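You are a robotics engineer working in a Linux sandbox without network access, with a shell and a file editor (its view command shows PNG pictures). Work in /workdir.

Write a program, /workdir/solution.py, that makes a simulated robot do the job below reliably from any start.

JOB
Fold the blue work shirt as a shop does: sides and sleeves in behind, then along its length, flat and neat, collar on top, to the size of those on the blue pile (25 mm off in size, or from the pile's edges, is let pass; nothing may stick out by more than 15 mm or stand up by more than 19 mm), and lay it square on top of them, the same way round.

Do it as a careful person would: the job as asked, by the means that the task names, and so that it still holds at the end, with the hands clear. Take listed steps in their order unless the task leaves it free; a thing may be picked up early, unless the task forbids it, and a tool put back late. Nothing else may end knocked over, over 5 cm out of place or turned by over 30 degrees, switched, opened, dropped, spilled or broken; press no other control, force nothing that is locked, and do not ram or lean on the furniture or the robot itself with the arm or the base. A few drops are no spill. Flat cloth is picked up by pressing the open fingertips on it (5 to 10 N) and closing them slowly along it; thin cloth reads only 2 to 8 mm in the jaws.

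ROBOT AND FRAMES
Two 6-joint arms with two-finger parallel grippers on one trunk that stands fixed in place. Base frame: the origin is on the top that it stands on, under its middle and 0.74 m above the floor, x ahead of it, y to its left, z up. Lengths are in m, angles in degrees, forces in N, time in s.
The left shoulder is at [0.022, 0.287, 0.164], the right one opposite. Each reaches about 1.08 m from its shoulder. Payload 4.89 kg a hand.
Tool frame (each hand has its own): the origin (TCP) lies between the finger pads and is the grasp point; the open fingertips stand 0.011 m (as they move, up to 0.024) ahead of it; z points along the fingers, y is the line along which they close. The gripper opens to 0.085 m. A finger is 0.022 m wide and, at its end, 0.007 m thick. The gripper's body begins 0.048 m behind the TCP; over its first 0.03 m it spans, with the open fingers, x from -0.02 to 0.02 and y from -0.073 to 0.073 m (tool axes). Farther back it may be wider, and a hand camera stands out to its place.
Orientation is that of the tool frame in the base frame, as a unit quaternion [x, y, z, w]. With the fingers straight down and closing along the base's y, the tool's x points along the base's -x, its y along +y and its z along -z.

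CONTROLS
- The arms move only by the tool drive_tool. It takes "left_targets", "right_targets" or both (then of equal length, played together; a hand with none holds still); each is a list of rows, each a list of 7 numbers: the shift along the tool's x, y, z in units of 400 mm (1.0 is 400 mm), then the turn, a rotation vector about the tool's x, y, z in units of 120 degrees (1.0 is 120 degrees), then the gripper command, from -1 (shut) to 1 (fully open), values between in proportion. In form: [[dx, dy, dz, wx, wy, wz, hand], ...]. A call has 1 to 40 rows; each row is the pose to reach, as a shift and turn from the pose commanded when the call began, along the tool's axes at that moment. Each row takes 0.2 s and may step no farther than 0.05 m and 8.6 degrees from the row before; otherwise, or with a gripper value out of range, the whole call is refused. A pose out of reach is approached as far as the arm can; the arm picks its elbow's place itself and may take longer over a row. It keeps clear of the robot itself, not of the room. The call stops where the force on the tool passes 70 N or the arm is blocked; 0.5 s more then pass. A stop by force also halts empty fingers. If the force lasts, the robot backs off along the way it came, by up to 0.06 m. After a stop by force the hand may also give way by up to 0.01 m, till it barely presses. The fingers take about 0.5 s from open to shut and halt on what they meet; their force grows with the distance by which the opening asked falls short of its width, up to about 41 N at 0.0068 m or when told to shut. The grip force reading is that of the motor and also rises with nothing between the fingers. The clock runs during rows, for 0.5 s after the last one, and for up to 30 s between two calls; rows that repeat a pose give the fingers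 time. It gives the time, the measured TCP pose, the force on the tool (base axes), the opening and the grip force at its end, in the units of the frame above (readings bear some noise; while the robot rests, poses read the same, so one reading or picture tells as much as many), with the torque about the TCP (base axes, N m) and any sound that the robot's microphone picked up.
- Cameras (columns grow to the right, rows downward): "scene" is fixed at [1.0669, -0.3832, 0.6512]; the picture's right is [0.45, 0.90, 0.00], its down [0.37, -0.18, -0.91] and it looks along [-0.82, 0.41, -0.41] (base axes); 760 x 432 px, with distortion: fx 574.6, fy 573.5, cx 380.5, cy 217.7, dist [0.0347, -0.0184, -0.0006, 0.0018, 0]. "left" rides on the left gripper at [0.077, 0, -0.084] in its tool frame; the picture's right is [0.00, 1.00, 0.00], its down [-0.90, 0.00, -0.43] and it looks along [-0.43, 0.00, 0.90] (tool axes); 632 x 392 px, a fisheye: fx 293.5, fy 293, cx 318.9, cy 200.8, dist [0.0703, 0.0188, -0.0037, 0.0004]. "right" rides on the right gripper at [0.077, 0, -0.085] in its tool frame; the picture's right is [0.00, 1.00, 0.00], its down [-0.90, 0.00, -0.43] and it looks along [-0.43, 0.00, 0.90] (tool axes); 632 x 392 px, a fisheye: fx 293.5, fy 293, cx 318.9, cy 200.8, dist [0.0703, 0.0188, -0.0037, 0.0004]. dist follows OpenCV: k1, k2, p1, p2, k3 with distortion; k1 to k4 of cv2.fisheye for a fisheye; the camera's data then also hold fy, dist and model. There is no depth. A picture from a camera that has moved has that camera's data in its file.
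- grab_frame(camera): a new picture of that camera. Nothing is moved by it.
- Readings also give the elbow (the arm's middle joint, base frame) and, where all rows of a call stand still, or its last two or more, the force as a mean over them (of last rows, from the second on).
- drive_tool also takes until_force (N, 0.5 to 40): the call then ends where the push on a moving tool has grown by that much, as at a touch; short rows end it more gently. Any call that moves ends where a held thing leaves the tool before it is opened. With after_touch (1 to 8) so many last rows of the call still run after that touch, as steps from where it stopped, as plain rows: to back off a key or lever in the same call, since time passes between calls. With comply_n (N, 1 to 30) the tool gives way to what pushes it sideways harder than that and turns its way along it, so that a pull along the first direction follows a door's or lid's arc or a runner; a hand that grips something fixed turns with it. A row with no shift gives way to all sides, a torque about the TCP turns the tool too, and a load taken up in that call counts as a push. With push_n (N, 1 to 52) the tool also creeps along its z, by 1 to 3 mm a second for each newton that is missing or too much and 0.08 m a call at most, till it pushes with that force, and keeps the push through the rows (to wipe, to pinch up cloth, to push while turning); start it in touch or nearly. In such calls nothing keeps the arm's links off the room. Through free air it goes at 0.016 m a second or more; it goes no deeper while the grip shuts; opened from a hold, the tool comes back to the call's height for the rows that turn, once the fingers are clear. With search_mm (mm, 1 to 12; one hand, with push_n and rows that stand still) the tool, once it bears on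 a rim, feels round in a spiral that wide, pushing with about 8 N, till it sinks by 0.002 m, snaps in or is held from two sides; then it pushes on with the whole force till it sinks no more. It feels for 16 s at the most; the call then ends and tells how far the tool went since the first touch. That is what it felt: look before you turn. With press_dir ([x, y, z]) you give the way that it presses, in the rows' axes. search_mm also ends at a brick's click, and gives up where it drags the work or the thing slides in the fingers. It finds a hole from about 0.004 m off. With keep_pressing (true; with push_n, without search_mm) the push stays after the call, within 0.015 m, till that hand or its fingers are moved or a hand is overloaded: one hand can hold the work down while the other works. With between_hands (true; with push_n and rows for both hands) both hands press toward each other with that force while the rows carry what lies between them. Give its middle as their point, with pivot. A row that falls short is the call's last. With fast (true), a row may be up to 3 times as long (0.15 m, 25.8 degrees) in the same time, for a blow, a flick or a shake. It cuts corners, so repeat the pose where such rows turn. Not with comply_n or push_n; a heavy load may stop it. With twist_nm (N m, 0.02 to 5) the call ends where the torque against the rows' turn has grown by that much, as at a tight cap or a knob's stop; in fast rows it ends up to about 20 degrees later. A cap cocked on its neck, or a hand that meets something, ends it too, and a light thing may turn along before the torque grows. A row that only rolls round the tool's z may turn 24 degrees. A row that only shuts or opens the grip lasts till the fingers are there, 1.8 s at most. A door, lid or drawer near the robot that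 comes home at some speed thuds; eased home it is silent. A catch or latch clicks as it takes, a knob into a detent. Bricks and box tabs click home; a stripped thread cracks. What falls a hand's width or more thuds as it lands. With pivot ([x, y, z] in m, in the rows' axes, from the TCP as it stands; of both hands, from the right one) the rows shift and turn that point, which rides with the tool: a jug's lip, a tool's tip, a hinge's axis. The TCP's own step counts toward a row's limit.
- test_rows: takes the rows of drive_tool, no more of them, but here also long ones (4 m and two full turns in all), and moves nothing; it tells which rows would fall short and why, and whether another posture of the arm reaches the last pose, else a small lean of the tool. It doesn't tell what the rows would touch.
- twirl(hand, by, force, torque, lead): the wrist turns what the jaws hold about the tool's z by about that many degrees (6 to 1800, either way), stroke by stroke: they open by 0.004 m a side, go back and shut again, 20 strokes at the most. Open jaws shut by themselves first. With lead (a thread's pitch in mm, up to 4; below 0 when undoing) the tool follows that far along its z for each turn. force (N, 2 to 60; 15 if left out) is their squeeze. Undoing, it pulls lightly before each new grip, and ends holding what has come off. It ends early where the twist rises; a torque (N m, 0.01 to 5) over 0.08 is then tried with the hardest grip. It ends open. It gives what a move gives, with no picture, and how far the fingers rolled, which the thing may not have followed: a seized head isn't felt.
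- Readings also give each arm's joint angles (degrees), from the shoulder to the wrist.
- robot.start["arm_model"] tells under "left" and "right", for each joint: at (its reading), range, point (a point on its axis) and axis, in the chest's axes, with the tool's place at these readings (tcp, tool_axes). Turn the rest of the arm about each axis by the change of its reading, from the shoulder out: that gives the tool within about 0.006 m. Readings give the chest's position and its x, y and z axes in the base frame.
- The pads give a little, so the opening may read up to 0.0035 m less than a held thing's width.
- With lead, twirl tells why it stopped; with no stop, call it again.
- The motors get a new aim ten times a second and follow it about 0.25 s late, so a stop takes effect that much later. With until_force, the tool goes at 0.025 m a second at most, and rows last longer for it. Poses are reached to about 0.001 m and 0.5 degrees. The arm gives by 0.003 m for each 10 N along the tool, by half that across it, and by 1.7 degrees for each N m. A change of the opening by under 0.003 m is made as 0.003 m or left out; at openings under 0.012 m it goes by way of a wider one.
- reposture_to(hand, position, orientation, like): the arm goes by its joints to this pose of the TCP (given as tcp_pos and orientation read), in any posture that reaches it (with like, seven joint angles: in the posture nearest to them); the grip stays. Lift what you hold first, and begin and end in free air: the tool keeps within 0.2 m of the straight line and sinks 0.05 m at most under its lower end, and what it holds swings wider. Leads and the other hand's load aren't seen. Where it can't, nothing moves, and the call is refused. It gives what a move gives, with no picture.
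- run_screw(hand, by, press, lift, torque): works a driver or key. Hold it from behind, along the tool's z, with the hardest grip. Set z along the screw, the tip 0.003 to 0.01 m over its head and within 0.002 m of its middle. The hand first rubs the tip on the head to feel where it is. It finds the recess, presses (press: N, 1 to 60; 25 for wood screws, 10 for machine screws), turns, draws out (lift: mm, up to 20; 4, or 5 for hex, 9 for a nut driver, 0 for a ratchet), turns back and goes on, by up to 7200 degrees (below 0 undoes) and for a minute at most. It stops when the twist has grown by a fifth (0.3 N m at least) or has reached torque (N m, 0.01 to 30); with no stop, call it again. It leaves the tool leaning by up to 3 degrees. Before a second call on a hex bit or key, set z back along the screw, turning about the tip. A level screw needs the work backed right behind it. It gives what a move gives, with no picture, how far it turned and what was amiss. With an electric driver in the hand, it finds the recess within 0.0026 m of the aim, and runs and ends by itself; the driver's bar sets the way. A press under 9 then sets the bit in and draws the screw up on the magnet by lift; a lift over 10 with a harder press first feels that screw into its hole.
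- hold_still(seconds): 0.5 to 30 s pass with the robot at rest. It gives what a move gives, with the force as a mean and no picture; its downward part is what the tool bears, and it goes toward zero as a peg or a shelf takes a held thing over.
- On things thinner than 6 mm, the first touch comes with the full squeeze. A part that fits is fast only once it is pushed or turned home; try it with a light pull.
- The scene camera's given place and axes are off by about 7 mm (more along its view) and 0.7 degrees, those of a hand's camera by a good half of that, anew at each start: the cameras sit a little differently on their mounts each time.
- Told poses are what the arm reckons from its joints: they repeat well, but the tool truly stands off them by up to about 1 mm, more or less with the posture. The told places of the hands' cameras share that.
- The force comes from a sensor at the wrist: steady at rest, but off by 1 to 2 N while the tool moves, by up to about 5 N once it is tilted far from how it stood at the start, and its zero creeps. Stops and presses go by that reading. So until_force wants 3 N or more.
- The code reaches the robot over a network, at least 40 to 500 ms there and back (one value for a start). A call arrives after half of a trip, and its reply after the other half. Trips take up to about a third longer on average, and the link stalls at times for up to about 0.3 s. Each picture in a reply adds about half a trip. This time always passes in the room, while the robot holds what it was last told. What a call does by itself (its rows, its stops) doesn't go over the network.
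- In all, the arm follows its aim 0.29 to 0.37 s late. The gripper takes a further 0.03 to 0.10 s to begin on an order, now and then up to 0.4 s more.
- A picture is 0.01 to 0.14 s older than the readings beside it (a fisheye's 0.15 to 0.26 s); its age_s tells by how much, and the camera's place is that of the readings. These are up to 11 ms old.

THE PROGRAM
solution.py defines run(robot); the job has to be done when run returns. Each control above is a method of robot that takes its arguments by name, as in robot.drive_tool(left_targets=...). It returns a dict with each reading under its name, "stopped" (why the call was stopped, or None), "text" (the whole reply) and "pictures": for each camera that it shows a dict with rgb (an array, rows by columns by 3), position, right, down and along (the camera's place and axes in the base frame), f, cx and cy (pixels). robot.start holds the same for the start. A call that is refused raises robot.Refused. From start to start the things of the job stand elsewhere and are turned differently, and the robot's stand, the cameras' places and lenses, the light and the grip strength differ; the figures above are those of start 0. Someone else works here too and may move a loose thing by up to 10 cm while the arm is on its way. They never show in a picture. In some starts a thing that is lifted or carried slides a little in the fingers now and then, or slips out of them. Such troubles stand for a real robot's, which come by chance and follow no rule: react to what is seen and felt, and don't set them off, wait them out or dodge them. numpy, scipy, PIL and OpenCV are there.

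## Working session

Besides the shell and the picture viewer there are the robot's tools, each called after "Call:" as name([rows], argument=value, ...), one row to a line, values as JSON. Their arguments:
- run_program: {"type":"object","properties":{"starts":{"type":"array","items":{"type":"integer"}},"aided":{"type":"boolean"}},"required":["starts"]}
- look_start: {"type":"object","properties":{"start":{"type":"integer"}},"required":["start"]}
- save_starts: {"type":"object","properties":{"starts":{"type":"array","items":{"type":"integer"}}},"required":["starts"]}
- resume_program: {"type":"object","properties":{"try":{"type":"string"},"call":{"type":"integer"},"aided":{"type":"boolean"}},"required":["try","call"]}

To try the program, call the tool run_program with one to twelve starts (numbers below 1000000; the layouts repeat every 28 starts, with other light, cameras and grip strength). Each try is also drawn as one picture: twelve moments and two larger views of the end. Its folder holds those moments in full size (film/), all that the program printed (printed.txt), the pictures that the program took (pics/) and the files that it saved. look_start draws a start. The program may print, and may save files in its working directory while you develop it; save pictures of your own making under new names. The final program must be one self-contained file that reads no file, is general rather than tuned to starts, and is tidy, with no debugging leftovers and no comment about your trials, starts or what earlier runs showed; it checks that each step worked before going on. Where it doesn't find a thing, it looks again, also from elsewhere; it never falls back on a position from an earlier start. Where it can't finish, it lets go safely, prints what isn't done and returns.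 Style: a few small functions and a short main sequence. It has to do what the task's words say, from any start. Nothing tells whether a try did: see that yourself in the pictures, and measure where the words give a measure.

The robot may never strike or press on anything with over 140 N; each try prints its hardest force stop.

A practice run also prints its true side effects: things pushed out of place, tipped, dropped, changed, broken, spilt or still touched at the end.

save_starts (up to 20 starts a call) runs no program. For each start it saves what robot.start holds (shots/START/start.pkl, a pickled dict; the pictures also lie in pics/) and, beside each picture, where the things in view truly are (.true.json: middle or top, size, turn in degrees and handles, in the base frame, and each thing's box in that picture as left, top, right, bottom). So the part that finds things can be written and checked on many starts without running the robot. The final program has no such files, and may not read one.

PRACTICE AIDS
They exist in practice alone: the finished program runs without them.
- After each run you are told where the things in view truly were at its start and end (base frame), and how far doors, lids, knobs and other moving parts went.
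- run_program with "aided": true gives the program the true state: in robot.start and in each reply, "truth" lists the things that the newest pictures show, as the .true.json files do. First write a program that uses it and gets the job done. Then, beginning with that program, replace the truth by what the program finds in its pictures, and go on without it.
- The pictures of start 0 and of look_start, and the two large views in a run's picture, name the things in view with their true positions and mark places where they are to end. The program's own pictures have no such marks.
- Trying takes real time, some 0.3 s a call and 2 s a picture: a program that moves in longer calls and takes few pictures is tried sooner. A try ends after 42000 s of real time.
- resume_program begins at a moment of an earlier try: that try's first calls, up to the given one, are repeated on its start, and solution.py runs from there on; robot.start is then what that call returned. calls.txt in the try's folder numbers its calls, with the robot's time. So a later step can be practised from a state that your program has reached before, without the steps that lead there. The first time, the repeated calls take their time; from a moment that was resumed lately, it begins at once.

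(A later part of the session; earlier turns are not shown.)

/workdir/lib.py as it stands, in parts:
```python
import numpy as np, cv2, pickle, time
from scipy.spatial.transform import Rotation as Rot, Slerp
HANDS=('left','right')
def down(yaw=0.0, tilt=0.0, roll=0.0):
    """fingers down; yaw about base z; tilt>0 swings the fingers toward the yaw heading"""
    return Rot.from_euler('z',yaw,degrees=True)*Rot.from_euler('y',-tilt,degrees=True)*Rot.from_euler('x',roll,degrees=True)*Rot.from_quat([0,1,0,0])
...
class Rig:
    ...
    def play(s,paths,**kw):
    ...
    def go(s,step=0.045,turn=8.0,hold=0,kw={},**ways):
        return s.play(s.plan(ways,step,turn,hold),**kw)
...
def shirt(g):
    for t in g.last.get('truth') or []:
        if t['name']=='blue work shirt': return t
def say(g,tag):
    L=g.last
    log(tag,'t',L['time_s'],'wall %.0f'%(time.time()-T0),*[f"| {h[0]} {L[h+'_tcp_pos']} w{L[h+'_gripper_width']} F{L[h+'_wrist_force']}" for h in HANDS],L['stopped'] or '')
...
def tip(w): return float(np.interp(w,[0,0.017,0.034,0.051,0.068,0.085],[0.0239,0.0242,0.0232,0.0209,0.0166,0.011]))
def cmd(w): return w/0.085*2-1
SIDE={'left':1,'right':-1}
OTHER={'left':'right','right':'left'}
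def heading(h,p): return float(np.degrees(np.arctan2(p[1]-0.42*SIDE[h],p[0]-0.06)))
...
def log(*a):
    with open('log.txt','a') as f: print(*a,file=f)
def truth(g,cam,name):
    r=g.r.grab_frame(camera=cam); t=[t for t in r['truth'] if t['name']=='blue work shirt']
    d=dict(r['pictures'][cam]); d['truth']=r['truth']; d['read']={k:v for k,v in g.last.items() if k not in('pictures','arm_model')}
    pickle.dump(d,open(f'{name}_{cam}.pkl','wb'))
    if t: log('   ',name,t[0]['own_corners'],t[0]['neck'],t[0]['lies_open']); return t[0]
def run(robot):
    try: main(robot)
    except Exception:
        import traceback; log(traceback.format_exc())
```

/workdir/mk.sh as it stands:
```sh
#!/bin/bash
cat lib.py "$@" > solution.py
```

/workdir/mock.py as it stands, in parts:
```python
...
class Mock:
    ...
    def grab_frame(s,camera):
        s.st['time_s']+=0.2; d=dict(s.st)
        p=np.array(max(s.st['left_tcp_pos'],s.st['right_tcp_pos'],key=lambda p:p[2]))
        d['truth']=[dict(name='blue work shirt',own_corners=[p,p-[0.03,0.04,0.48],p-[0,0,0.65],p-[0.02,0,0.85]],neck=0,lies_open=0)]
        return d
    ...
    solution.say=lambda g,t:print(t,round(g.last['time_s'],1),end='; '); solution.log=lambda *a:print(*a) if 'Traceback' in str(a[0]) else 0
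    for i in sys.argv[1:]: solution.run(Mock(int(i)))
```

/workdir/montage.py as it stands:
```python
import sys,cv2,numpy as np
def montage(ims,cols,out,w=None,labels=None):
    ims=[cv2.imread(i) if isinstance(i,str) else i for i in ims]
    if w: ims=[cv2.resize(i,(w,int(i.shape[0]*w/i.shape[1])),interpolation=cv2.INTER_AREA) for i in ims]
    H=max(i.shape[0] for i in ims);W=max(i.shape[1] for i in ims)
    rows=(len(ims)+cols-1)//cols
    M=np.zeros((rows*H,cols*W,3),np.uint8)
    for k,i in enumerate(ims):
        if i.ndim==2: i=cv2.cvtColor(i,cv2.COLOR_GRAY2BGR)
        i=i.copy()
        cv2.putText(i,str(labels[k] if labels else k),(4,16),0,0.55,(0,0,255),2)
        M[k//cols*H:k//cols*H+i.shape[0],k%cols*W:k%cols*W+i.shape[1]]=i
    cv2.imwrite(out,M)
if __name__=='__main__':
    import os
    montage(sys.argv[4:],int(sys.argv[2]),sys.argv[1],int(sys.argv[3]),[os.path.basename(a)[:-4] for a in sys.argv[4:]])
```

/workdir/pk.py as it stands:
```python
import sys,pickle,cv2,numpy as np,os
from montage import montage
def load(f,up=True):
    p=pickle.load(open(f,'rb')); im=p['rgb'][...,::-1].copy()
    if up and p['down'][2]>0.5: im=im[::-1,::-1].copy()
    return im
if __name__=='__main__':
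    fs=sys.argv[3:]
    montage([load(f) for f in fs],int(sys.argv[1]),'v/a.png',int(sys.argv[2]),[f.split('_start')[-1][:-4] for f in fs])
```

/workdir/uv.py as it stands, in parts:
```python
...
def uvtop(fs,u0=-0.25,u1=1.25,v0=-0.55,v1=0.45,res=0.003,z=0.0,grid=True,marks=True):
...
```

View /workdir/v/a.png

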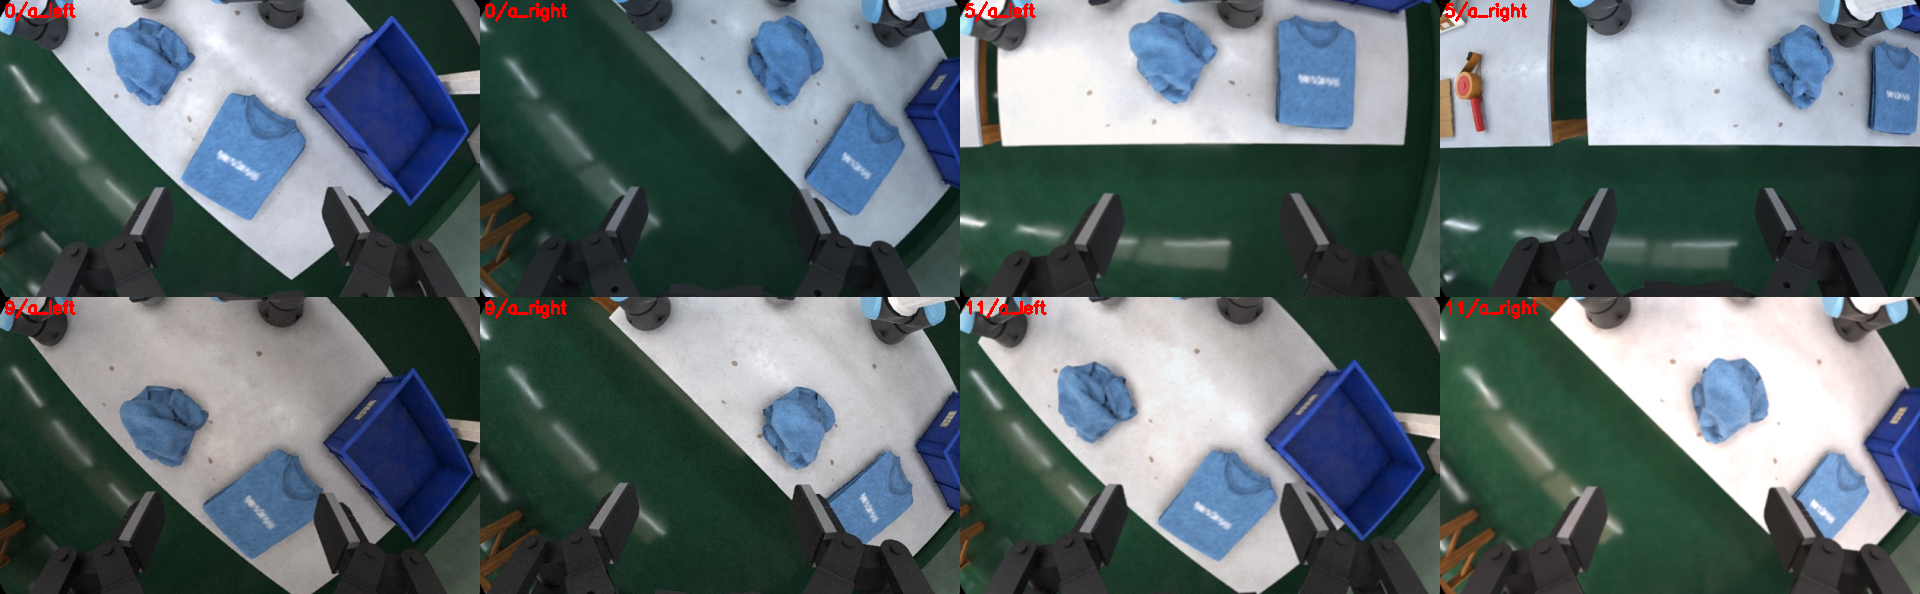

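```bash
cd /workdir && cat > lib2.py <<'EOF'
MOCK=False
class Frame:
    def __init__(s,th,d):
        s.th=th; a=np.radians(th); s.eu=np.array([np.cos(a),np.sin(a),0]); s.ew=np.array([-np.sin(a),np.cos(a),0]); s.o=-d*s.ew; s.d=d
    def at(s,u,w,z=0.0): return s.o+u*s.eu+w*s.ew+[0,0,z]
    def of(s,p): q=np.asarray(p)-s.o; return np.array([q@s.eu,q@s.ew])
    def R(s,yaw,toward=0,by=0):
        a=np.radians(s.th+toward); return Rot.from_rotvec(np.radians(by)*np.array([np.sin(a),-np.cos(a),0]))*down(s.th+yaw)
def e(a): return np.array([np.cos(np.radians(a)),np.sin(np.radians(a))])
def corners(t,F,expect):
    if MOCK: return np.array(expect,float)
    return np.array([F.of(c) for c in t['own_corners']])
def pinch(g,W,w,z0=0.0,push=7):
    """W: hand -> (xyz,R); hands are already near"""
    up=lambda p,z:np.array([p[0],p[1],z])
    g.go(**{h:[(up(p,z0+0.09),R,cmd(w)),(up(p,z0+tip(w)+0.02),),(up(p,z0+tip(w)+0.004),)] for h,(p,R) in W.items()},step=[0.049,0.04,0.01])
    say(g,'at')
    g.play({h:[(g.p[h],g.R[h],cmd(v)) for v in(w,w,w*0.55,0)] for h in W},push_n=push)
    for h in W: g.g[h]=-1.0
    say(g,'pinched')
def VIEW(F,h): return (F.at(0.52,0.30,0.56),F.R(-90,-90,-8),1) if h=='left' else (F.at(0.16,0.20,0.54),F.R(-45,-45,-5),1)
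def look(g,F,tag,hands=HANDS):
    for h in hands: t=truth(g,h,tag)
    if t and not MOCK: log('   uw',np.round([list(F.of(c))+[c[2]] for c in t['own_corners']+[t['neck']]],3).tolist(),t['top_z'])
    return t
def push_pile(g,F,u,w,yaw,to):
    s=1 if to>u else -1; R=F.R(yaw,0,0 if s>0 else 12); c=np.array([u,w])-s*0.154*e(yaw); a=c-s*0.035*e(yaw); b=c+[to-u,0]
    g.go(left=[(F.at(*a,0.2),R,1),(F.at(*a,0.02),),(F.at(*b,0.02),),(F.at(*(b-s*0.015*e(yaw)),0.02),),(F.at(*(b-s*0.03*e(yaw)),0.15),)],step=[0.049,0.04,0.02,0.02,0.049])
EOF
cat > e7.py <<'EOF'
def TOP(h): return np.array((0.42,0.06+0.02*SIDE[h],1.0))
def to_top(h):
    t=TOP(h); y=heading(h,t); return [((t[0],t[1],0.7),down(y,55)),(t,down(y,95))]
def view1(o): s=SIDE[o]; return ((0.58,0.47*s+0.06,0.45),down(-105*s,60),1)
def take(g,o,P,tag,up=0.02):
    y=-90 if o=='left' else 80; R=down(y,60); a=R.apply([0,0,1]); a[2]=0; a/=np.linalg.norm(a); P=P+[0,0,up]
    g.go(**{o:[(P-0.15*a,R,1)]},step=0.049)
    t=truth(g,o,tag+'near')
    g.play({o:[(P+a*d,R,k) for d,k in[(-.11,1),(-.07,1),(-.04,1),(-.015,1),(0,1),(.005,1),(.008,0),(.01,-1),(.01,-1)]]})
    say(g,tag+' took')
def spread(g,L,z=0.62):
    W={}
    for h in HANDS:
        s=SIDE[h]; hi=g.p[h][2]>g.p[OTHER[h]][2]
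        W[h]=[((0.5,0.3*L*s+0.05,z+(0.36*L if hi else -0.36*L)),down(-40*s,70)),((0.5,0.5*L*s+0.1,z),down(-30*s,50))]
    return W
def swap(g,h,o,L):
    W=spread(g,L*0.85); s=SIDE[h]
    W[h]+=[(None,None,1),((0.55,0.4*s,0.6),down(-50*s,50)),view1(h)]
    W[o]+=[(None,)]+to_top(o)
    g.go(**W,step=0.049,hold=2); say(g,'swapped')
def main(robot):
    g=Rig(robot); t=shirt(g); c=np.array(t['centre'])
    start=int(os.getcwd().split('start')[-1]) if not MOCK else MOCK
    lane,d,pu,pv,pyaw={1:(0,0.435,0.65,-0.23,55),2:(1,0.45,0.8,-0.22,41),3:(2,0.445,0.6,-0.24,48),4:(3,0.45,0.69,-0.19,44),6:(4,0.39,0.77,-0.17,47),8:(5,0.445,0.72,-0.24,44)}[start%28]
    F=Frame(45,d); log('lane',lane)
    push_pile(g,F,pu,pv+d,pyaw-45,0.915); say(g,'pushed')
    h,o='right','left'; R=down(heading(h,c)); w,zt=0.045,0.08
    g.go(right=[((c[0],c[1],0.25),R,cmd(w)),((c[0],c[1],0.2),)],left=[((0.6,0.45,0.4),down(-40,20)),view1(o)],step=0.049)
    t=truth(g,'right','heap'); c=np.array(t['centre']) if not MOCK else c
    g.go(right=[((c[0],c[1],0.18),),((c[0],c[1],zt+0.02),),((c[0],c[1],zt+0.018),None,-1)],step=0.049,hold=2)
    say(g,'g1')
    g.go(right=[((c[0],c[1],0.25),)]+to_top(h),step=0.049,hold=2); say(g,'up')
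    for n in range(2):
        tag=f'h{n}'; t=truth(g,o,tag)
        C=np.array(t['own_corners']); k=int(np.argmin(C[:,2]))
        if MOCK: C[k]=g.p[h]-[0,0,[0.48,0.71][n]]
        take(g,o,C[k],tag)
        L=np.linalg.norm(g.p[h]-g.p[o]); log('k',k,'L',L)
        if n==0: swap(g,h,o,L); h,o=o,h
    # diagonal lay
    L=0.735; W=spread(g,0.66); W={h:W[h][:1] for h in W}
    for w,z,by in[(0.0,0.46,25),(0.02,0.40,15),(0.24,0.20,0),(0.29,0.10,0)]:
        W['right'].append((F.at(0.13,w,z),F.R(0,0,by))); W['left'].append((F.at(0.13+L,w,z),F.R(-70,-45,by+15)))
    W['left']+=[(None,None,1),(F.at(0.8,0.29,0.3),),(F.at(0.52,0.25,0.45),F.R(-90,-90,-8),1)]; W['right']+=[(None,)]*3
    g.go(**W,step=0.045); say(g,'dlaid')
    t=look(g,F,'d',['left']); C=corners(t,F,[[0.13,0.29],[0.4,0.2],[0.85,0.29],[0.35,0.06]]); k=k^1 if 0 else {0:3,1:2}.get(k,3)
    wo=[0.04,0.03,0.05,0.04,0.03,0.05][lane]
    p=C[k]+0.028*e(70)
    pinch(g,{'left':(F.at(*p),F.R(-90+[0,0,0,90,90,90][lane]))},wo)
    # face-up lay
    D=0.45; n=e(125); W={h:[] for h in HANDS}; H=np.array([0.43,-0.10])
    W['left']+=[(F.at(p[0]+0.03,p[1],0.15),),(F.at(0.62,0.15,0.42),F.R(-70,-70,20))]; W['right']+=[(F.at(0.15,0.2,0.18),),(F.at(0.22,0.05,0.42),F.R(0,0,15))]
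    for s,z,by in[(-0.06,0.66,45),(0.03,0.66,45),(0.42,0.29,0)]:
        W['right'].append((F.at(*(H+s*n),z),F.R(0,-10,by))); W['left'].append((F.at(*(H+s*n+D*e(35)),z),F.R(-55,-25,by)))
    g.go(**{h:W[h][:3] for h in W},step=0.049,hold=1); say(g,'hang'); truth(g,'scene','p1a')
    W={h:W[h][3:] for h in W}
    W['right']+=[(F.at(0.15,0.34,0.10),),(None,None,1),(F.at(0.15,0.3,0.25),),VIEW(F,'right')]; W['left']+=[(F.at(0.53,0.44,0.12),F.R(-70)),(None,None,1),(F.at(0.53,0.38,0.27),),VIEW(F,'left')]
    g.go(**W,step=0.045); say(g,'laid a')
    t=look(g,F,'a'); C=corners(t,F,[[0.13,0.33],[0.17,0.05],[0.66,0.05],[0.55,0.4]]); kh,ks=(1,2) if k==3 else (0,3)
    ax=C[ks]-C[kh]; ax=np.degrees(np.arctan2(ax[1],ax[0]))+18   # shirt axis
    ph=C[kh]+0.02*e(ax)+0.022*e(ax+90); ps=C[ks]-0.005*e(ax)+0.028*e(ax+90)
    pinch(g,{'right':(F.at(*ph),F.R(ax)),'left':(F.at(*ps),F.R(ax))},wo)
    # face-down lay with the first fold
    uh=0.10; wc=0.235; Fh=np.array([uh+0.02,wc+0.19]); Fs=np.array([uh+0.45,wc+0.325]); n=e(107.5); f=wc+0.135
    W={'right':[(F.at(*ph,0.1),)],'left':[(F.at(*ps,0.1),)]}
    def both(qh,zh,qs,zs,toward=-60,by=0,yaw=17):
        W['right'].append((F.at(*qh,zh),F.R(yaw,toward if by<0 or toward>0 else -10,abs(by)))); W['left'].append((F.at(*qs,zs),F.R(yaw,toward,abs(by))))
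    both(Fh-0.52*n,0.45,Fs-0.52*n,0.45,by=20); both(Fh-0.64*n,0.60,Fs-0.64*n,0.60,by=40)
    g.go(**W,step=0.049,hold=1); say(g,'hang'); truth(g,'scene','p1b'); W={h:[] for h in HANDS}
    both(Fh-0.53*n,0.56,Fs-0.53*n,0.56,by=35); both(Fh-0.16*n,0.21,Fs-0.16*n,0.21)
    both((Fh[0],f+0.03),0.075,(Fs[0],f+0.07),0.195,yaw=0)
    fold=lane!=5; rel=[0,30,45,0,45,0][lane]
    if fold:
        both((Fh[0],f-0.015),0.075,(Fs[0],f-0.05),0.19,90,rel/2,0); both((Fh[0],f-0.05),0.04,(Fs[0],f-0.18),0.04,90,rel,0)
    else:
        both((Fh[0],f+0.05),0.03,(Fs[0]-0.01,f+0.17),0.05,yaw=0)
    g.go(**W,step=0.035,hold=1); say(g,'folded'); truth(g,'left','held'); truth(g,'right','held')
    g.go(**{h:[(g.p[h]+[0,0,0.003],None,cmd(0.035)),(g.p[h]-0.05*g.R[h].apply([0,0,1]),),(g.p[h]+[0,0,0.2],),VIEW(F,h)] for h in HANDS},step=[0.002,0.02,0.049,0.049]); say(g,'done')
    look(g,F,'b'); truth(g,'scene','b')
EOF
sed -i 's/^import numpy as np, cv2, pickle, time/import numpy as np, cv2, pickle, time, os/' lib.py
python3 - <<'EOF'
s=open('/workdir/mock.py').read()
s=s.replace("for i in sys.argv[1:]: solution.run(Mock(int(i)))","for i in sys.argv[1:]:\n        solution.MOCK=int(i) or 28; solution.run(Mock(int(i))); print()")
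s=s.replace("neck=0,lies_open=0)","neck=0,lies_open=0,centre=[0,0,0])")
open('/workdir/mock.py','w').write(s)
EOF
./mk.sh lib2.py e7.py && python3 mock.py 1 2 3 4 6 8
```

```text
pushed 6.9; g1 14.3; up 19.6; h0 took 24.8; swapped 31.1; h1 took 36.5; dlaid 46.9; at 50.4; pinched 51.9; hang 56.8; laid a 63.9; at 68.6; pinched 70.1; BAD call 18 left [(14, 'limit', array([ 5., 46.,  2., 88., 84., 70.])), (15, 'limit', array([ 5., 46.,  2., 88., 84., 70.]))] 2
hang 73.8; BAD call 19 left [(0, 'limit', array([ 5., 46.,  3., 88., 84., 70.]))] 1
folded 81.9; done 87.2; 
pushed 5.3; g1 12.3; up 17.6; h0 took 22.8; swapped 29.1; h1 took 34.5; dlaid 45.1; at 48.6; pinched 50.1; hang 55.0; laid a 62.1; at 66.8; pinched 68.3; BAD call 18 left [(14, 'reach'), (15, 'reach')] 2
hang 72.0; BAD call 19 left [(0, 'reach')] 1
folded 80.1; done 85.4; 
pushed 7.5; g1 14.7; up 20.0; h0 took 25.2; swapped 31.5; h1 took 36.9; dlaid 47.5; at 51.0; pinched 52.5; hang 57.4; laid a 64.5; at 69.2; pinched 70.7; BAD call 18 left [(14, 'reach'), (15, 'reach')] 2
hang 74.4; BAD call 19 left [(0, 'reach')] 1
folded 82.5; done 87.8; 
pushed 6.3; g1 13.3; up 18.6; h0 took 23.8; swapped 30.1; h1 took 35.5; dlaid 46.1; at 50.2; pinched 51.7; hang 57.0; laid a 64.1; at 68.8; pinched 70.3; BAD call 18 left [(14, 'reach'), (15, 'reach')] 2
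hang 74.0; BAD call 19 left [(0, 'reach')] 1
folded 82.1; done 87.4; 
pushed 5.5; g1 12.7; up 18.0; h0 took 23.2; swapped 29.5; h1 took 34.9; dlaid 45.3; at 49.4; pinched 50.9; hang 56.2; laid a 63.3; at 68.0; pinched 69.5; hang 73.2; folded 81.3; done 86.6; 
pushed 6.1; g1 13.1; up 18.4; h0 took 23.6; swapped 29.9; h1 took 35.3; dlaid 45.9; at 50.0; pinched 51.5; hang 56.8; laid a 63.9; at 68.6; pinched 70.1; BAD call 18 left [(14, 'reach'), (15, 'reach')] 2
hang 73.8; BAD call 19 left [(0, 'reach')] 1
folded 81.1; done 86.4; 
```

```bash
cd /workdir && sed -i 's/both(Fh-0.64\*n,0.60,Fs-0.64\*n,0.60,by=40)/both(Fh-0.61*n,0.57,Fs-0.61*n,0.57,by=48)/; s/both(Fh-0.53\*n,0.56,Fs-0.53\*n,0.56,by=35)/both(Fh-0.52*n,0.55,Fs-0.52*n,0.55,by=35)/' e7.py && ./mk.sh lib2.py e7.py && python3 mock.py 1 2 3 4 6 8 | cut -c1-300
```

```text
pushed 6.9; g1 14.3; up 19.6; h0 took 24.8; swapped 31.1; h1 took 36.5; dlaid 46.9; at 50.4; pinched 51.9; hang 56.8; laid a 63.9; at 68.6; pinched 70.1; hang 73.8; folded 81.7; done 87.0; 
pushed 5.3; g1 12.3; up 17.6; h0 took 22.8; swapped 29.1; h1 took 34.5; dlaid 45.1; at 48.6; pinched 50.1; hang 55.0; laid a 62.1; at 66.8; pinched 68.3; hang 72.0; folded 79.9; done 85.2; 
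pushed 7.5; g1 14.7; up 20.0; h0 took 25.2; swapped 31.5; h1 took 36.9; dlaid 47.5; at 51.0; pinched 52.5; hang 57.4; laid a 64.5; at 69.2; pinched 70.7; hang 74.4; folded 82.3; done 87.6; 
pushed 6.3; g1 13.3; up 18.6; h0 took 23.8; swapped 30.1; h1 took 35.5; dlaid 46.1; at 50.2; pinched 51.7; hang 57.0; laid a 64.1; at 68.8; pinched 70.3; hang 74.0; folded 81.9; done 87.2; 
pushed 5.5; g1 12.7; up 18.0; h0 took 23.2; swapped 29.5; h1 took 34.9; dlaid 45.3; at 49.4; pinched 50.9; hang 56.2; laid a 63.3; at 68.0; pinched 69.5; hang 73.2; folded 81.1; done 86.4; 
pushed 6.1; g1 13.1; up 18.4; h0 took 23.6; swapped 29.9; h1 took 35.3; dlaid 45.9; at 50.0; pinched 51.5; hang 56.8; laid a 63.9; at 68.6; pinched 70.1; hang 73.8; folded 80.9; done 86.2; 
```

Call:
run_program(starts=[1,2,3,4,6,8], aided=true)

```text
start 1: the program ran to its end; ended at 111 s after 35 calls; force stops 0; side effects: shirt pile was pushed out of place; picture: runs/012_start1/film.png
truly, at the start (base frame, m): blue work shirt middle [0.283, -0.019, 0.045], its own corners (two of the hem, then the upper outer ends) [[0.275, -0.028, 0.055], [0.361, -0.056, 0.002], [0.294, -0.044, 0.001], [0.35, 0.087, 0.001]], the middle of its top edge [0.307, 0.011, 0.004], 13% lying open; folded blue work shirt middle [0.622, 0.302, 0.029], turned 55.0 degrees; folded blue work shirt middle [0.618, 0.305, 0.009], turned 53.0 degrees
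truly, at the end (base frame, m): blue work shirt middle [0.444, 0.088, 0.003], its own corners (two of the hem, then the upper outer ends) [[0.312, -0.079, 0.002], [0.153, -0.008, 0.029], [0.568, 0.212, 0.007], [0.697, 0.052, -0.113]], the middle of its top edge [0.621, 0.316, 0.002], 59% lying open

start 2: the program ran to its end; ended at 97 s after 35 calls; force stops 0; side effects: shirt pile was pushed out of place; picture: runs/012_start2/film.png
truly, at the start (base frame, m): blue work shirt middle [0.339, -0.027, 0.045], its own corners (two of the hem, then the upper outer ends) [[0.329, -0.034, 0.055], [0.408, -0.079, 0.002], [0.345, -0.053, 0.001], [0.427, 0.063, 0.001]], the middle of its top edge [0.369, -0.003, 0.004], 13% lying open; folded blue work shirt middle [0.718, 0.412, 0.029], turned 41.0 degrees; folded blue work shirt middle [0.724, 0.425, 0.009], turned 39.0 degrees
truly, at the end (base frame, m): blue work shirt middle [0.504, 0.116, -0.003], its own corners (two of the hem, then the upper outer ends) [[0.347, -0.176, 0.005], [0.158, -0.015, 0.006], [0.557, 0.222, 0.005], [0.758, 0.106, -0.15]], the middle of its top edge [0.698, 0.343, 0.002], 69% lying open

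start 3: the program ran to its end; ended at 99 s after 35 calls; force stops 0; side effects: shirt pile was pushed out of place; picture: runs/012_start3/film.png
truly, at the start (base frame, m): blue work shirt middle [0.331, -0.038, 0.045], its own corners (two of the hem, then the upper outer ends) [[0.327, -0.049, 0.055], [0.417, -0.049, 0.002], [0.349, -0.058, 0.001], [0.363, 0.084, 0.001]], the middle of its top edge [0.345, -0.002, 0.004], 13% lying open; folded blue work shirt middle [0.59, 0.256, 0.029], turned 48.0 degrees; folded blue work shirt middle [0.59, 0.263, 0.009], turned 45.0 degrees
truly, at the end (base frame, m): blue work shirt middle [0.491, 0.12, 0.002], its own corners (two of the hem, then the upper outer ends) [[0.401, -0.097, 0.004], [0.166, -0.017, 0.009], [0.558, 0.227, 0.012], [0.753, 0.105, -0.129]], the middle of its top edge [0.664, 0.349, 0.002], 65% lying open

start 4: the program ran to its end; ended at 104 s after 35 calls; force stops 0; side effects: shirt pile was pushed out of place; picture: runs/012_start4/film.png
truly, at the start (base frame, m): blue work shirt middle [0.319, 0.046, 0.045], its own corners (two of the hem, then the upper outer ends) [[0.311, 0.037, 0.055], [0.395, 0.005, 0.002], [0.329, 0.021, 0.001], [0.391, 0.149, 0.001]], the middle of its top edge [0.345, 0.075, 0.004], 13% lying open; folded blue work shirt middle [0.625, 0.355, 0.029], turned 44.0 degrees; folded blue work shirt middle [0.628, 0.366, 0.009], turned 42.0 degrees
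truly, at the end (base frame, m): blue work shirt middle [0.495, 0.098, -0.002], its own corners (two of the hem, then the upper outer ends) [[0.389, -0.199, 0.002], [0.171, -0.02, 0.009], [0.582, 0.211, 0.012], [0.72, 0.092, -0.164]], the middle of its top edge [0.671, 0.29, 0.002], 61% lying open

start 6: the program ran to its end; ended at 106 s after 35 calls; force stops 0; side effects: shirt pile was pushed out of place; picture: runs/012_start6/film.png
truly, at the start (base frame, m): blue work shirt middle [0.365, 0.058, 0.045], its own corners (two of the hem, then the upper outer ends) [[0.362, 0.046, 0.055], [0.452, 0.054, 0.001], [0.385, 0.039, 0.001], [0.385, 0.182, 0.001]], the middle of its top edge [0.376, 0.095, 0.004], 13% lying open; folded blue work shirt middle [0.667, 0.428, 0.029], turned 47.0 degrees; folded blue work shirt middle [0.667, 0.437, 0.009], turned 44.0 degrees
truly, at the end (base frame, m): blue work shirt middle [0.406, 0.134, 0.002], its own corners (two of the hem, then the upper outer ends) [[0.281, 0.012, 0.002], [0.151, -0.005, 0.024], [0.513, 0.27, 0.01], [0.644, 0.063, -0.135]], the middle of its top edge [0.614, 0.331, 0.004], 61% lying open

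start 8: the program ran to its end; ended at 100 s after 35 calls; force stops 0; side effects: shirt pile was pushed out of place; picture: runs/012_start8/film.png
truly, at the start (base frame, m): blue work shirt middle [0.306, -0.031, 0.045], its own corners (two of the hem, then the upper outer ends) [[0.299, -0.041, 0.055], [0.389, -0.057, 0.002], [0.32, -0.054, 0.001], [0.359, 0.083, 0.001]], the middle of its top edge [0.327, 0.002, 0.004], 13% lying open; folded blue work shirt middle [0.674, 0.339, 0.029], turned 44.0 degrees; folded blue work shirt middle [0.677, 0.35, 0.009], turned 41.0 degrees
truly, at the end (base frame, m): blue work shirt middle [0.394, 0.135, 0.004], its own corners (two of the hem, then the upper outer ends) [[0.271, -0.146, 0.002], [0.115, 0.038, 0.009], [0.329, 0.453, 0.007], [0.673, 0.023, -0.092]], the middle of its top edge [0.617, 0.318, 0.004], 76% lying open
```

```bash
cd /workdir && cat > uv2.py <<'EOF'
from uv import *
import glob,os
# uv2.py run stages... : one row per lane
run=sys.argv[1]; ims=[];lab=[]
for d in sorted(glob.glob(f'runs/{run}_start*')):
    for st in sys.argv[2:]:
        fs=glob.glob(f'{d}/{st}_[lr]*.pkl')
        ims.append(uvtop(fs,-0.1,1.0,-0.6,0.2,0.0025) if fs else np.zeros((10,10,3),np.uint8)); lab.append(d.split('start')[-1]+' '+st)
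n=len(sys.argv)-2
montage(ims,n if n>2 else 4 if n==2 else 3,'v/a.png',labels=lab)
EOF
python3 uv2.py 012 d a b; cut -c1-210 runs/012_start2/log.txt
```

```text
lane 1
pushed t 5.4 wall 4 | l [0.6634, 0.3708, 0.1502] w0.0853 F[-0.4, -0.1, -0.4] | r [0.5346, -0.1687, 0.3488] w0.0853 F[0.2, -0.1, 0.1] 
    heap [[0.329, -0.034, 0.055], [0.408, -0.079, 0.002], [0.345, -0.053, 0.001], [0.427, 0.063, 0.001]] [0.369, -0.003, 0.004] 0.13
g1 t 13.6 wall 40 | l [0.5795, 0.5296, 0.45] w0.0853 F[1.9, -0.3, 2.0] | r [0.3388, -0.0265, 0.0988] w0.0061 F[0.3, -0.6, 1.3] 
up t 19.0 wall 117 | l [0.5795, 0.5296, 0.4499] w0.0853 F[1.3, 0.1, 2.0] | r [0.4203, 0.0399, 1.0] w0.0055 F[9.8, -4.3, -2.3] 
    h0 [[0.482, 0.059, 0.906], [0.549, 0.082, 0.693], [0.404, 0.096, 0.524], [0.439, 0.153, 0.744]] [0.471, 0.1, 0.693] 0.08
    h0near [[0.482, 0.059, 0.906], [0.549, 0.079, 0.692], [0.405, 0.097, 0.524], [0.441, 0.152, 0.743]] [0.471, 0.099, 0.693] 0.08
h0 took t 24.7 wall 197 | l [0.4037, 0.0862, 0.5437] w0.0319 F[1.2, -0.3, 1.8] | r [0.4203, 0.0398, 1.0001] w0.0055 F[9.0, -4.5, -1.8] 
k 2 L 0.4585935019164576
swapped t 31.6 wall 320 | l [0.4189, 0.0804, 1.0002] w0.0043 F[-1.2, -0.5, 0.0] | r [0.5801, -0.4096, 0.4495] w0.0853 F[3.8, -4.7, 2.1] 
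    h1 [[0.377, 0.075, 0.275], [0.408, 0.122, 0.512], [0.441, 0.062, 0.999], [0.427, 0.084, 0.372]] [0.488, 0.013, 0.713] 0.07
    h1near [[0.377, 0.09, 0.275], [0.407, 0.132, 0.513], [0.441, 0.062, 0.999], [0.425, 0.097, 0.372]] [0.488, 0.018, 0.712] 0.06
h1 took t 38.1 wall 414 | l [0.4192, 0.0803, 0.9997] w0.0043 F[-1.1, -0.3, 0.0] | r [0.3786, 0.0854, 0.295] w0.002 F[3.8, -4.8, 0.4] 
k 0 L 0.7062231812903802
dlaid t 49.6 wall 607 | l [0.5079, 0.2261, 0.4496] w0.0853 F[-0.1, 0.1, 0.2] | r [0.2048, -0.022, 0.1003] w0.002 F[0.8, -0.4, 0.0] 
    d [[0.211, -0.027, 0.064], [0.586, 0.066, 0.002], [0.737, 0.501, 0.055], [0.581, -0.065, -0.113]] [0.823, 0.194, 0.003] 0.52
   uw [[0.13, 0.282, 0.064], [0.461, 0.082, 0.002], [0.875, 0.283, 0.055], [0.365, -0.007, -0.113], [0.719, 0.005, 0.003]] 0.114
at t 53.7 wall 675 | l [0.5686, -0.0402, 0.0278] w0.0304 F[-0.4, 0.2, 0.5] | r [0.2049, -0.022, 0.1003] w0.002 F[0.6, -0.2, 0.1] 
pinched t 56.9 wall 750 | l [0.5694, -0.0402, 0.0263] w0.0035 F[-0.9, -0.3, 8.0] | r [0.2049, -0.022, 0.1003] w0.002 F[0.9, -0.3, 0.2] 
hang t 62.1 wall 854 | l [0.8332, 0.3436, 0.6574] w0.0035 F[-3.6, -8.3, -1.5] | r [0.7533, -0.0923, 0.6591] w0.002 F[4.6, 6.0, -3.1] 
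    p1a [[0.779, -0.085, 0.635], [0.802, -0.093, 0.21], [0.773, 0.315, 0.041], [0.857, 0.312, 0.546]] [0.939, 0.358, 0.323] 0.11
laid a t 70.1 wall 958 | l [0.4751, 0.2595, 0.5593] w0.0853 F[0.0, 0.8, -0.5] | r [0.2896, -0.0642, 0.5403] w0.0853 F[-0.2, -0.1, 0.1] 
    a [[0.161, 0.042, 0.002], [0.498, -0.036, 0.002], [0.713, 0.291, 0.004], [0.397, 0.34, 0.02]] [0.453, 0.492, 0.002] 0.49
    a [[0.161, 0.042, 0.002], [0.498, -0.036, 0.002], [0.713, 0.291, 0.004], [0.397, 0.34, 0.02]] [0.453, 0.492, 0.002] 0.49
   uw [[0.144, 0.366, 0.002], [0.327, 0.072, 0.002], [0.71, 0.152, 0.004], [0.521, 0.41, 0.02], [0.668, 0.478, 0.002]] 0.066
at t 75.5 wall 976 | l [0.6842, 0.2938, 0.026] w0.0304 F[-0.7, -0.1, 4.0] | r [0.482, -0.0103, 0.0272] w0.0299 F[0.0, -0.6, 0.1] 
pinched t 78.3 wall 1025 | l [0.6844, 0.2939, 0.0264] w0.0032 F[-1.8, 0.5, 7.4] | r [0.4822, -0.0101, 0.026] w0.0029 F[0.2, 0.6, 8.3] 
hang t 82.3 wall 1153 | l [0.852, 0.1847, 0.5672] w0.0032 F[-2.2, -0.2, -1.5] | r [0.6472, -0.2131, 0.5659] w0.0029 F[3.6, -2.3, -2.4] 
    p1b [[0.66, -0.31, 0.121], [0.67, -0.22, 0.535], [0.887, 0.173, 0.545], [0.804, 0.118, 0.023]] [0.941, 0.217, 0.204] 0.13
folded t 90.6 wall 1402 | l [0.5722, 0.2046, 0.0375] w0.0029 F[0.3, 0.7, 1.3] | r [0.1765, -0.0073, 0.0387] w0.0023 F[0.7, -1.8, 1.6] 
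    held [[0.347, -0.176, 0.005], [0.159, -0.015, 0.005], [0.556, 0.222, 0.003], [0.758, 0.106, -0.151]] [0.698, 0.343, 0.002] 0.68
    held [[0.347, -0.176, 0.005], [0.159, -0.015, 0.005], [0.556, 0.222, 0.003], [0.758, 0.106, -0.151]] [0.698, 0.343, 0.002] 0.68
done t 96.3 wall 1457 | l [0.4744, 0.263, 0.5582] w0.0853 F[-0.1, 0.5, 0.4] | r [0.2932, -0.0619, 0.5377] w0.0853 F[0.1, -0.5, -0.1] 
    b [[0.347, -0.176, 0.005], [0.158, -0.015, 0.006], [0.557, 0.222, 0.005], [0.758, 0.106, -0.15]] [0.698, 0.343, 0.002] 0.69
    b [[0.347, -0.176, 0.005], [0.158, -0.015, 0.006], [0.557, 0.222, 0.005], [0.758, 0.106, -0.15]] [0.698, 0.343, 0.002] 0.69
   uw [[0.121, 0.08, 0.005], [0.101, 0.328, 0.006], [0.551, 0.213, 0.005], [0.611, -0.011, -0.15], [0.736, 0.199, 0.002]] 0.048
    b [[0.347, -0.176, 0.005], [0.158, -0.015, 0.006], [0.557, 0.222, 0.005], [0.758, 0.106, -0.15]] [0.698, 0.343, 0.002] 0.69
```

View /workdir/v/a.png

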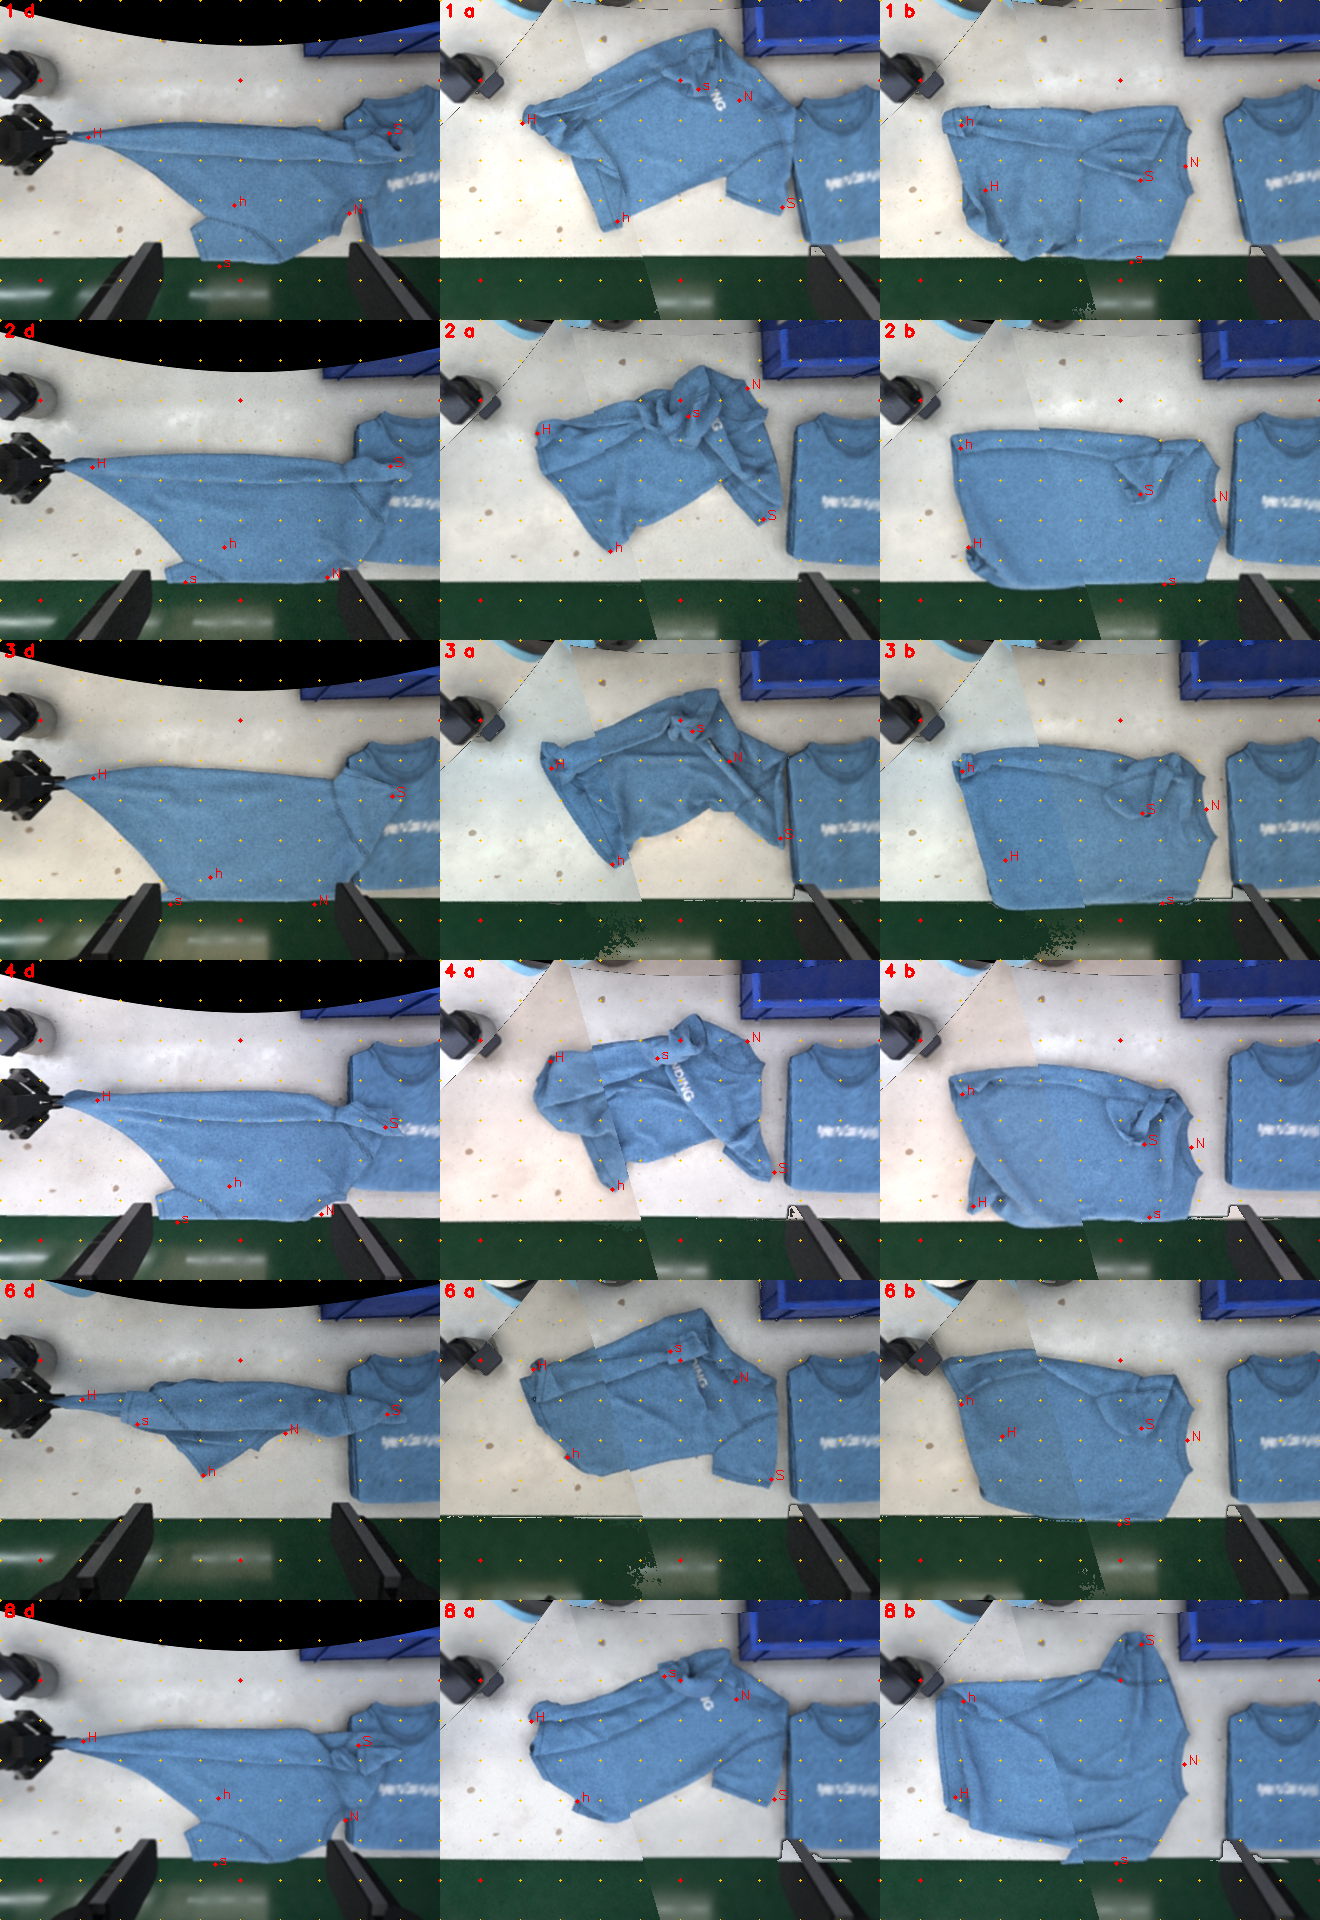

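```bash
cd /workdir && python3 - <<'EOF'
from uv import *
import glob
ims=[];lab=[]
for s in (1,2,3,4,6,8):
    ims.append(uvtop(glob.glob(f'runs/012_start{s}/b_l*.pkl'),0,0.82,-0.52,0.16,0.0013)); lab.append(s)
montage(ims,3,'v/a.png',labels=lab)
EOF
cp v/a.png v/b.png; python3 pk.py 4 480 $(for s in 1 2 3 4 6 8; do echo runs/012_start$s/p1a_scene.pkl runs/012_start$s/p1b_scene.pkl; done); for s in 1 2 3 4 6 8; do grep -A1 -E '^(pinched|hang|at)' runs/012_start$s/log.txt | grep -E '^(pinched|    p1)' | cut -c1-190; done
```

```text
pinched t 67.5 wall 1002 | l [0.6346, 0.0118, 0.0265] w0.0046 F[0.7, 0.2, 6.5] | r [0.1948, -0.0108, 0.0995] w0.0024 F[0.5, -0.1, 0.4] 
    p1a [[0.758, -0.073, 0.628], [0.807, -0.119, 0.229], [0.782, 0.303, 0.008], [0.88, 0.34, 0.62]] [0.905, 0.401, 0.323] 0.1
pinched t 92.4 wall 1536 | l [0.7316, 0.3146, 0.0262] w0.0032 F[0.0, -0.7, 6.6] | r [0.4822, 0.0194, 0.0271] w0.0053 F[-1.2, -1.4, 8.0] 
    p1b [[0.586, -0.195, 0.173], [0.641, -0.215, 0.552], [0.882, 0.199, 0.551], [0.774, -0.008, -0.071]] [0.855, 0.2, 0.211] 0.12
pinched t 56.9 wall 750 | l [0.5694, -0.0402, 0.0263] w0.0035 F[-0.9, -0.3, 8.0] | r [0.2049, -0.022, 0.1003] w0.002 F[0.9, -0.3, 0.2] 
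    p1a [[0.779, -0.085, 0.635], [0.802, -0.093, 0.21], [0.773, 0.315, 0.041], [0.857, 0.312, 0.546]] [0.939, 0.358, 0.323] 0.11
pinched t 78.3 wall 1025 | l [0.6844, 0.2939, 0.0264] w0.0032 F[-1.8, 0.5, 7.4] | r [0.4822, -0.0101, 0.026] w0.0029 F[0.2, 0.6, 8.3] 
    p1b [[0.66, -0.31, 0.121], [0.67, -0.22, 0.535], [0.887, 0.173, 0.545], [0.804, 0.118, 0.023]] [0.941, 0.217, 0.204] 0.13
pinched t 57.2 wall 697 | l [0.5451, -0.0692, 0.0272] w0.0043 F[0.7, 0.2, 7.8] | r [0.201, -0.0176, 0.1002] w0.002 F[0.3, -0.7, 0.5] 
    p1a [[0.763, -0.068, 0.635], [0.832, -0.064, 0.213], [0.813, 0.346, 0.048], [0.903, 0.317, 0.536]] [0.927, 0.341, 0.326] 0.1
pinched t 81.8 wall 1144 | l [0.713, 0.3272, 0.0283] w0.007 F[1.8, -1.6, 6.8] | r [0.475, 0.0048, 0.0263] w0.0035 F[-0.3, 0.7, 6.8] 
    p1b [[0.63, -0.207, 0.138], [0.647, -0.217, 0.547], [0.878, 0.184, 0.553], [0.873, 0.036, -0.076]] [0.837, 0.246, 0.215] 0.13
pinched t 60.6 wall 828 | l [0.5549, -0.0537, 0.0264] w0.0039 F[0.9, -1.1, 6.1] | r [0.2051, -0.0216, 0.1001] w0.0012 F[0.1, 0.0, -0.4] 
    p1a [[0.759, -0.067, 0.622], [0.794, -0.08, 0.206], [0.84, 0.27, 0.037], [0.831, 0.255, 0.642]] [0.925, 0.384, 0.324] 0.1
pinched t 86.4 wall 1369 | l [0.7273, 0.2915, 0.0263] w0.0036 F[0.0, 0.7, 6.3] | r [0.4858, -0.0034, 0.0269] w0.0045 F[-1.3, 1.3, 6.9] 
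    p1b [[0.647, -0.283, 0.134], [0.664, -0.218, 0.537], [0.888, 0.184, 0.546], [0.846, 0.057, -0.113]] [0.88, 0.235, 0.207] 0.14
pinched t 63.0 wall 923 | l [0.2724, 0.0823, 0.039] w0.0048 F[-1.0, -0.8, 7.9] | r [0.1623, 0.021, 0.0995] w0.0024 F[2.0, 0.8, -2.7] 
    p1a [[0.703, -0.061, 0.639], [0.658, -0.075, 0.284], [0.796, 0.282, 0.012], [0.782, 0.324, 0.624]] [0.869, 0.384, 0.299] 0.09
pinched t 84.9 wall 1392 | l [0.7036, 0.3161, 0.0263] w0.0029 F[0.5, 0.0, 6.2] | r [0.3209, 0.0111, 0.0288] w0.0036 F[1.7, -0.1, 6.2] 
    p1b [[0.579, -0.139, 0.167], [0.63, -0.189, 0.465], [0.84, 0.224, 0.543], [0.702, 0.057, -0.094]] [0.855, 0.235, 0.203] 0.13
pinched t 57.1 wall 815 | l [0.6243, 0.0081, 0.0259] w0.0029 F[-0.6, -0.3, 7.8] | r [0.2011, -0.0183, 0.1002] w0.0023 F[0.4, 0.2, -0.4] 
    p1a [[0.745, -0.097, 0.638], [0.711, -0.097, 0.262], [0.804, 0.308, 0.04], [0.815, 0.293, 0.639]] [0.902, 0.404, 0.35] 0.12
pinched t 82.0 wall 1324 | l [0.7039, 0.3172, 0.0262] w0.0032 F[-0.5, -0.7, 7.0] | r [0.3754, -0.014, 0.0308] w0.006 F[-0.6, 1.9, 7.5] 
    p1b [[0.653, -0.244, 0.205], [0.662, -0.201, 0.526], [0.876, 0.192, 0.55], [0.729, -0.025, -0.054]] [0.85, 0.203, 0.218] 0.11
```

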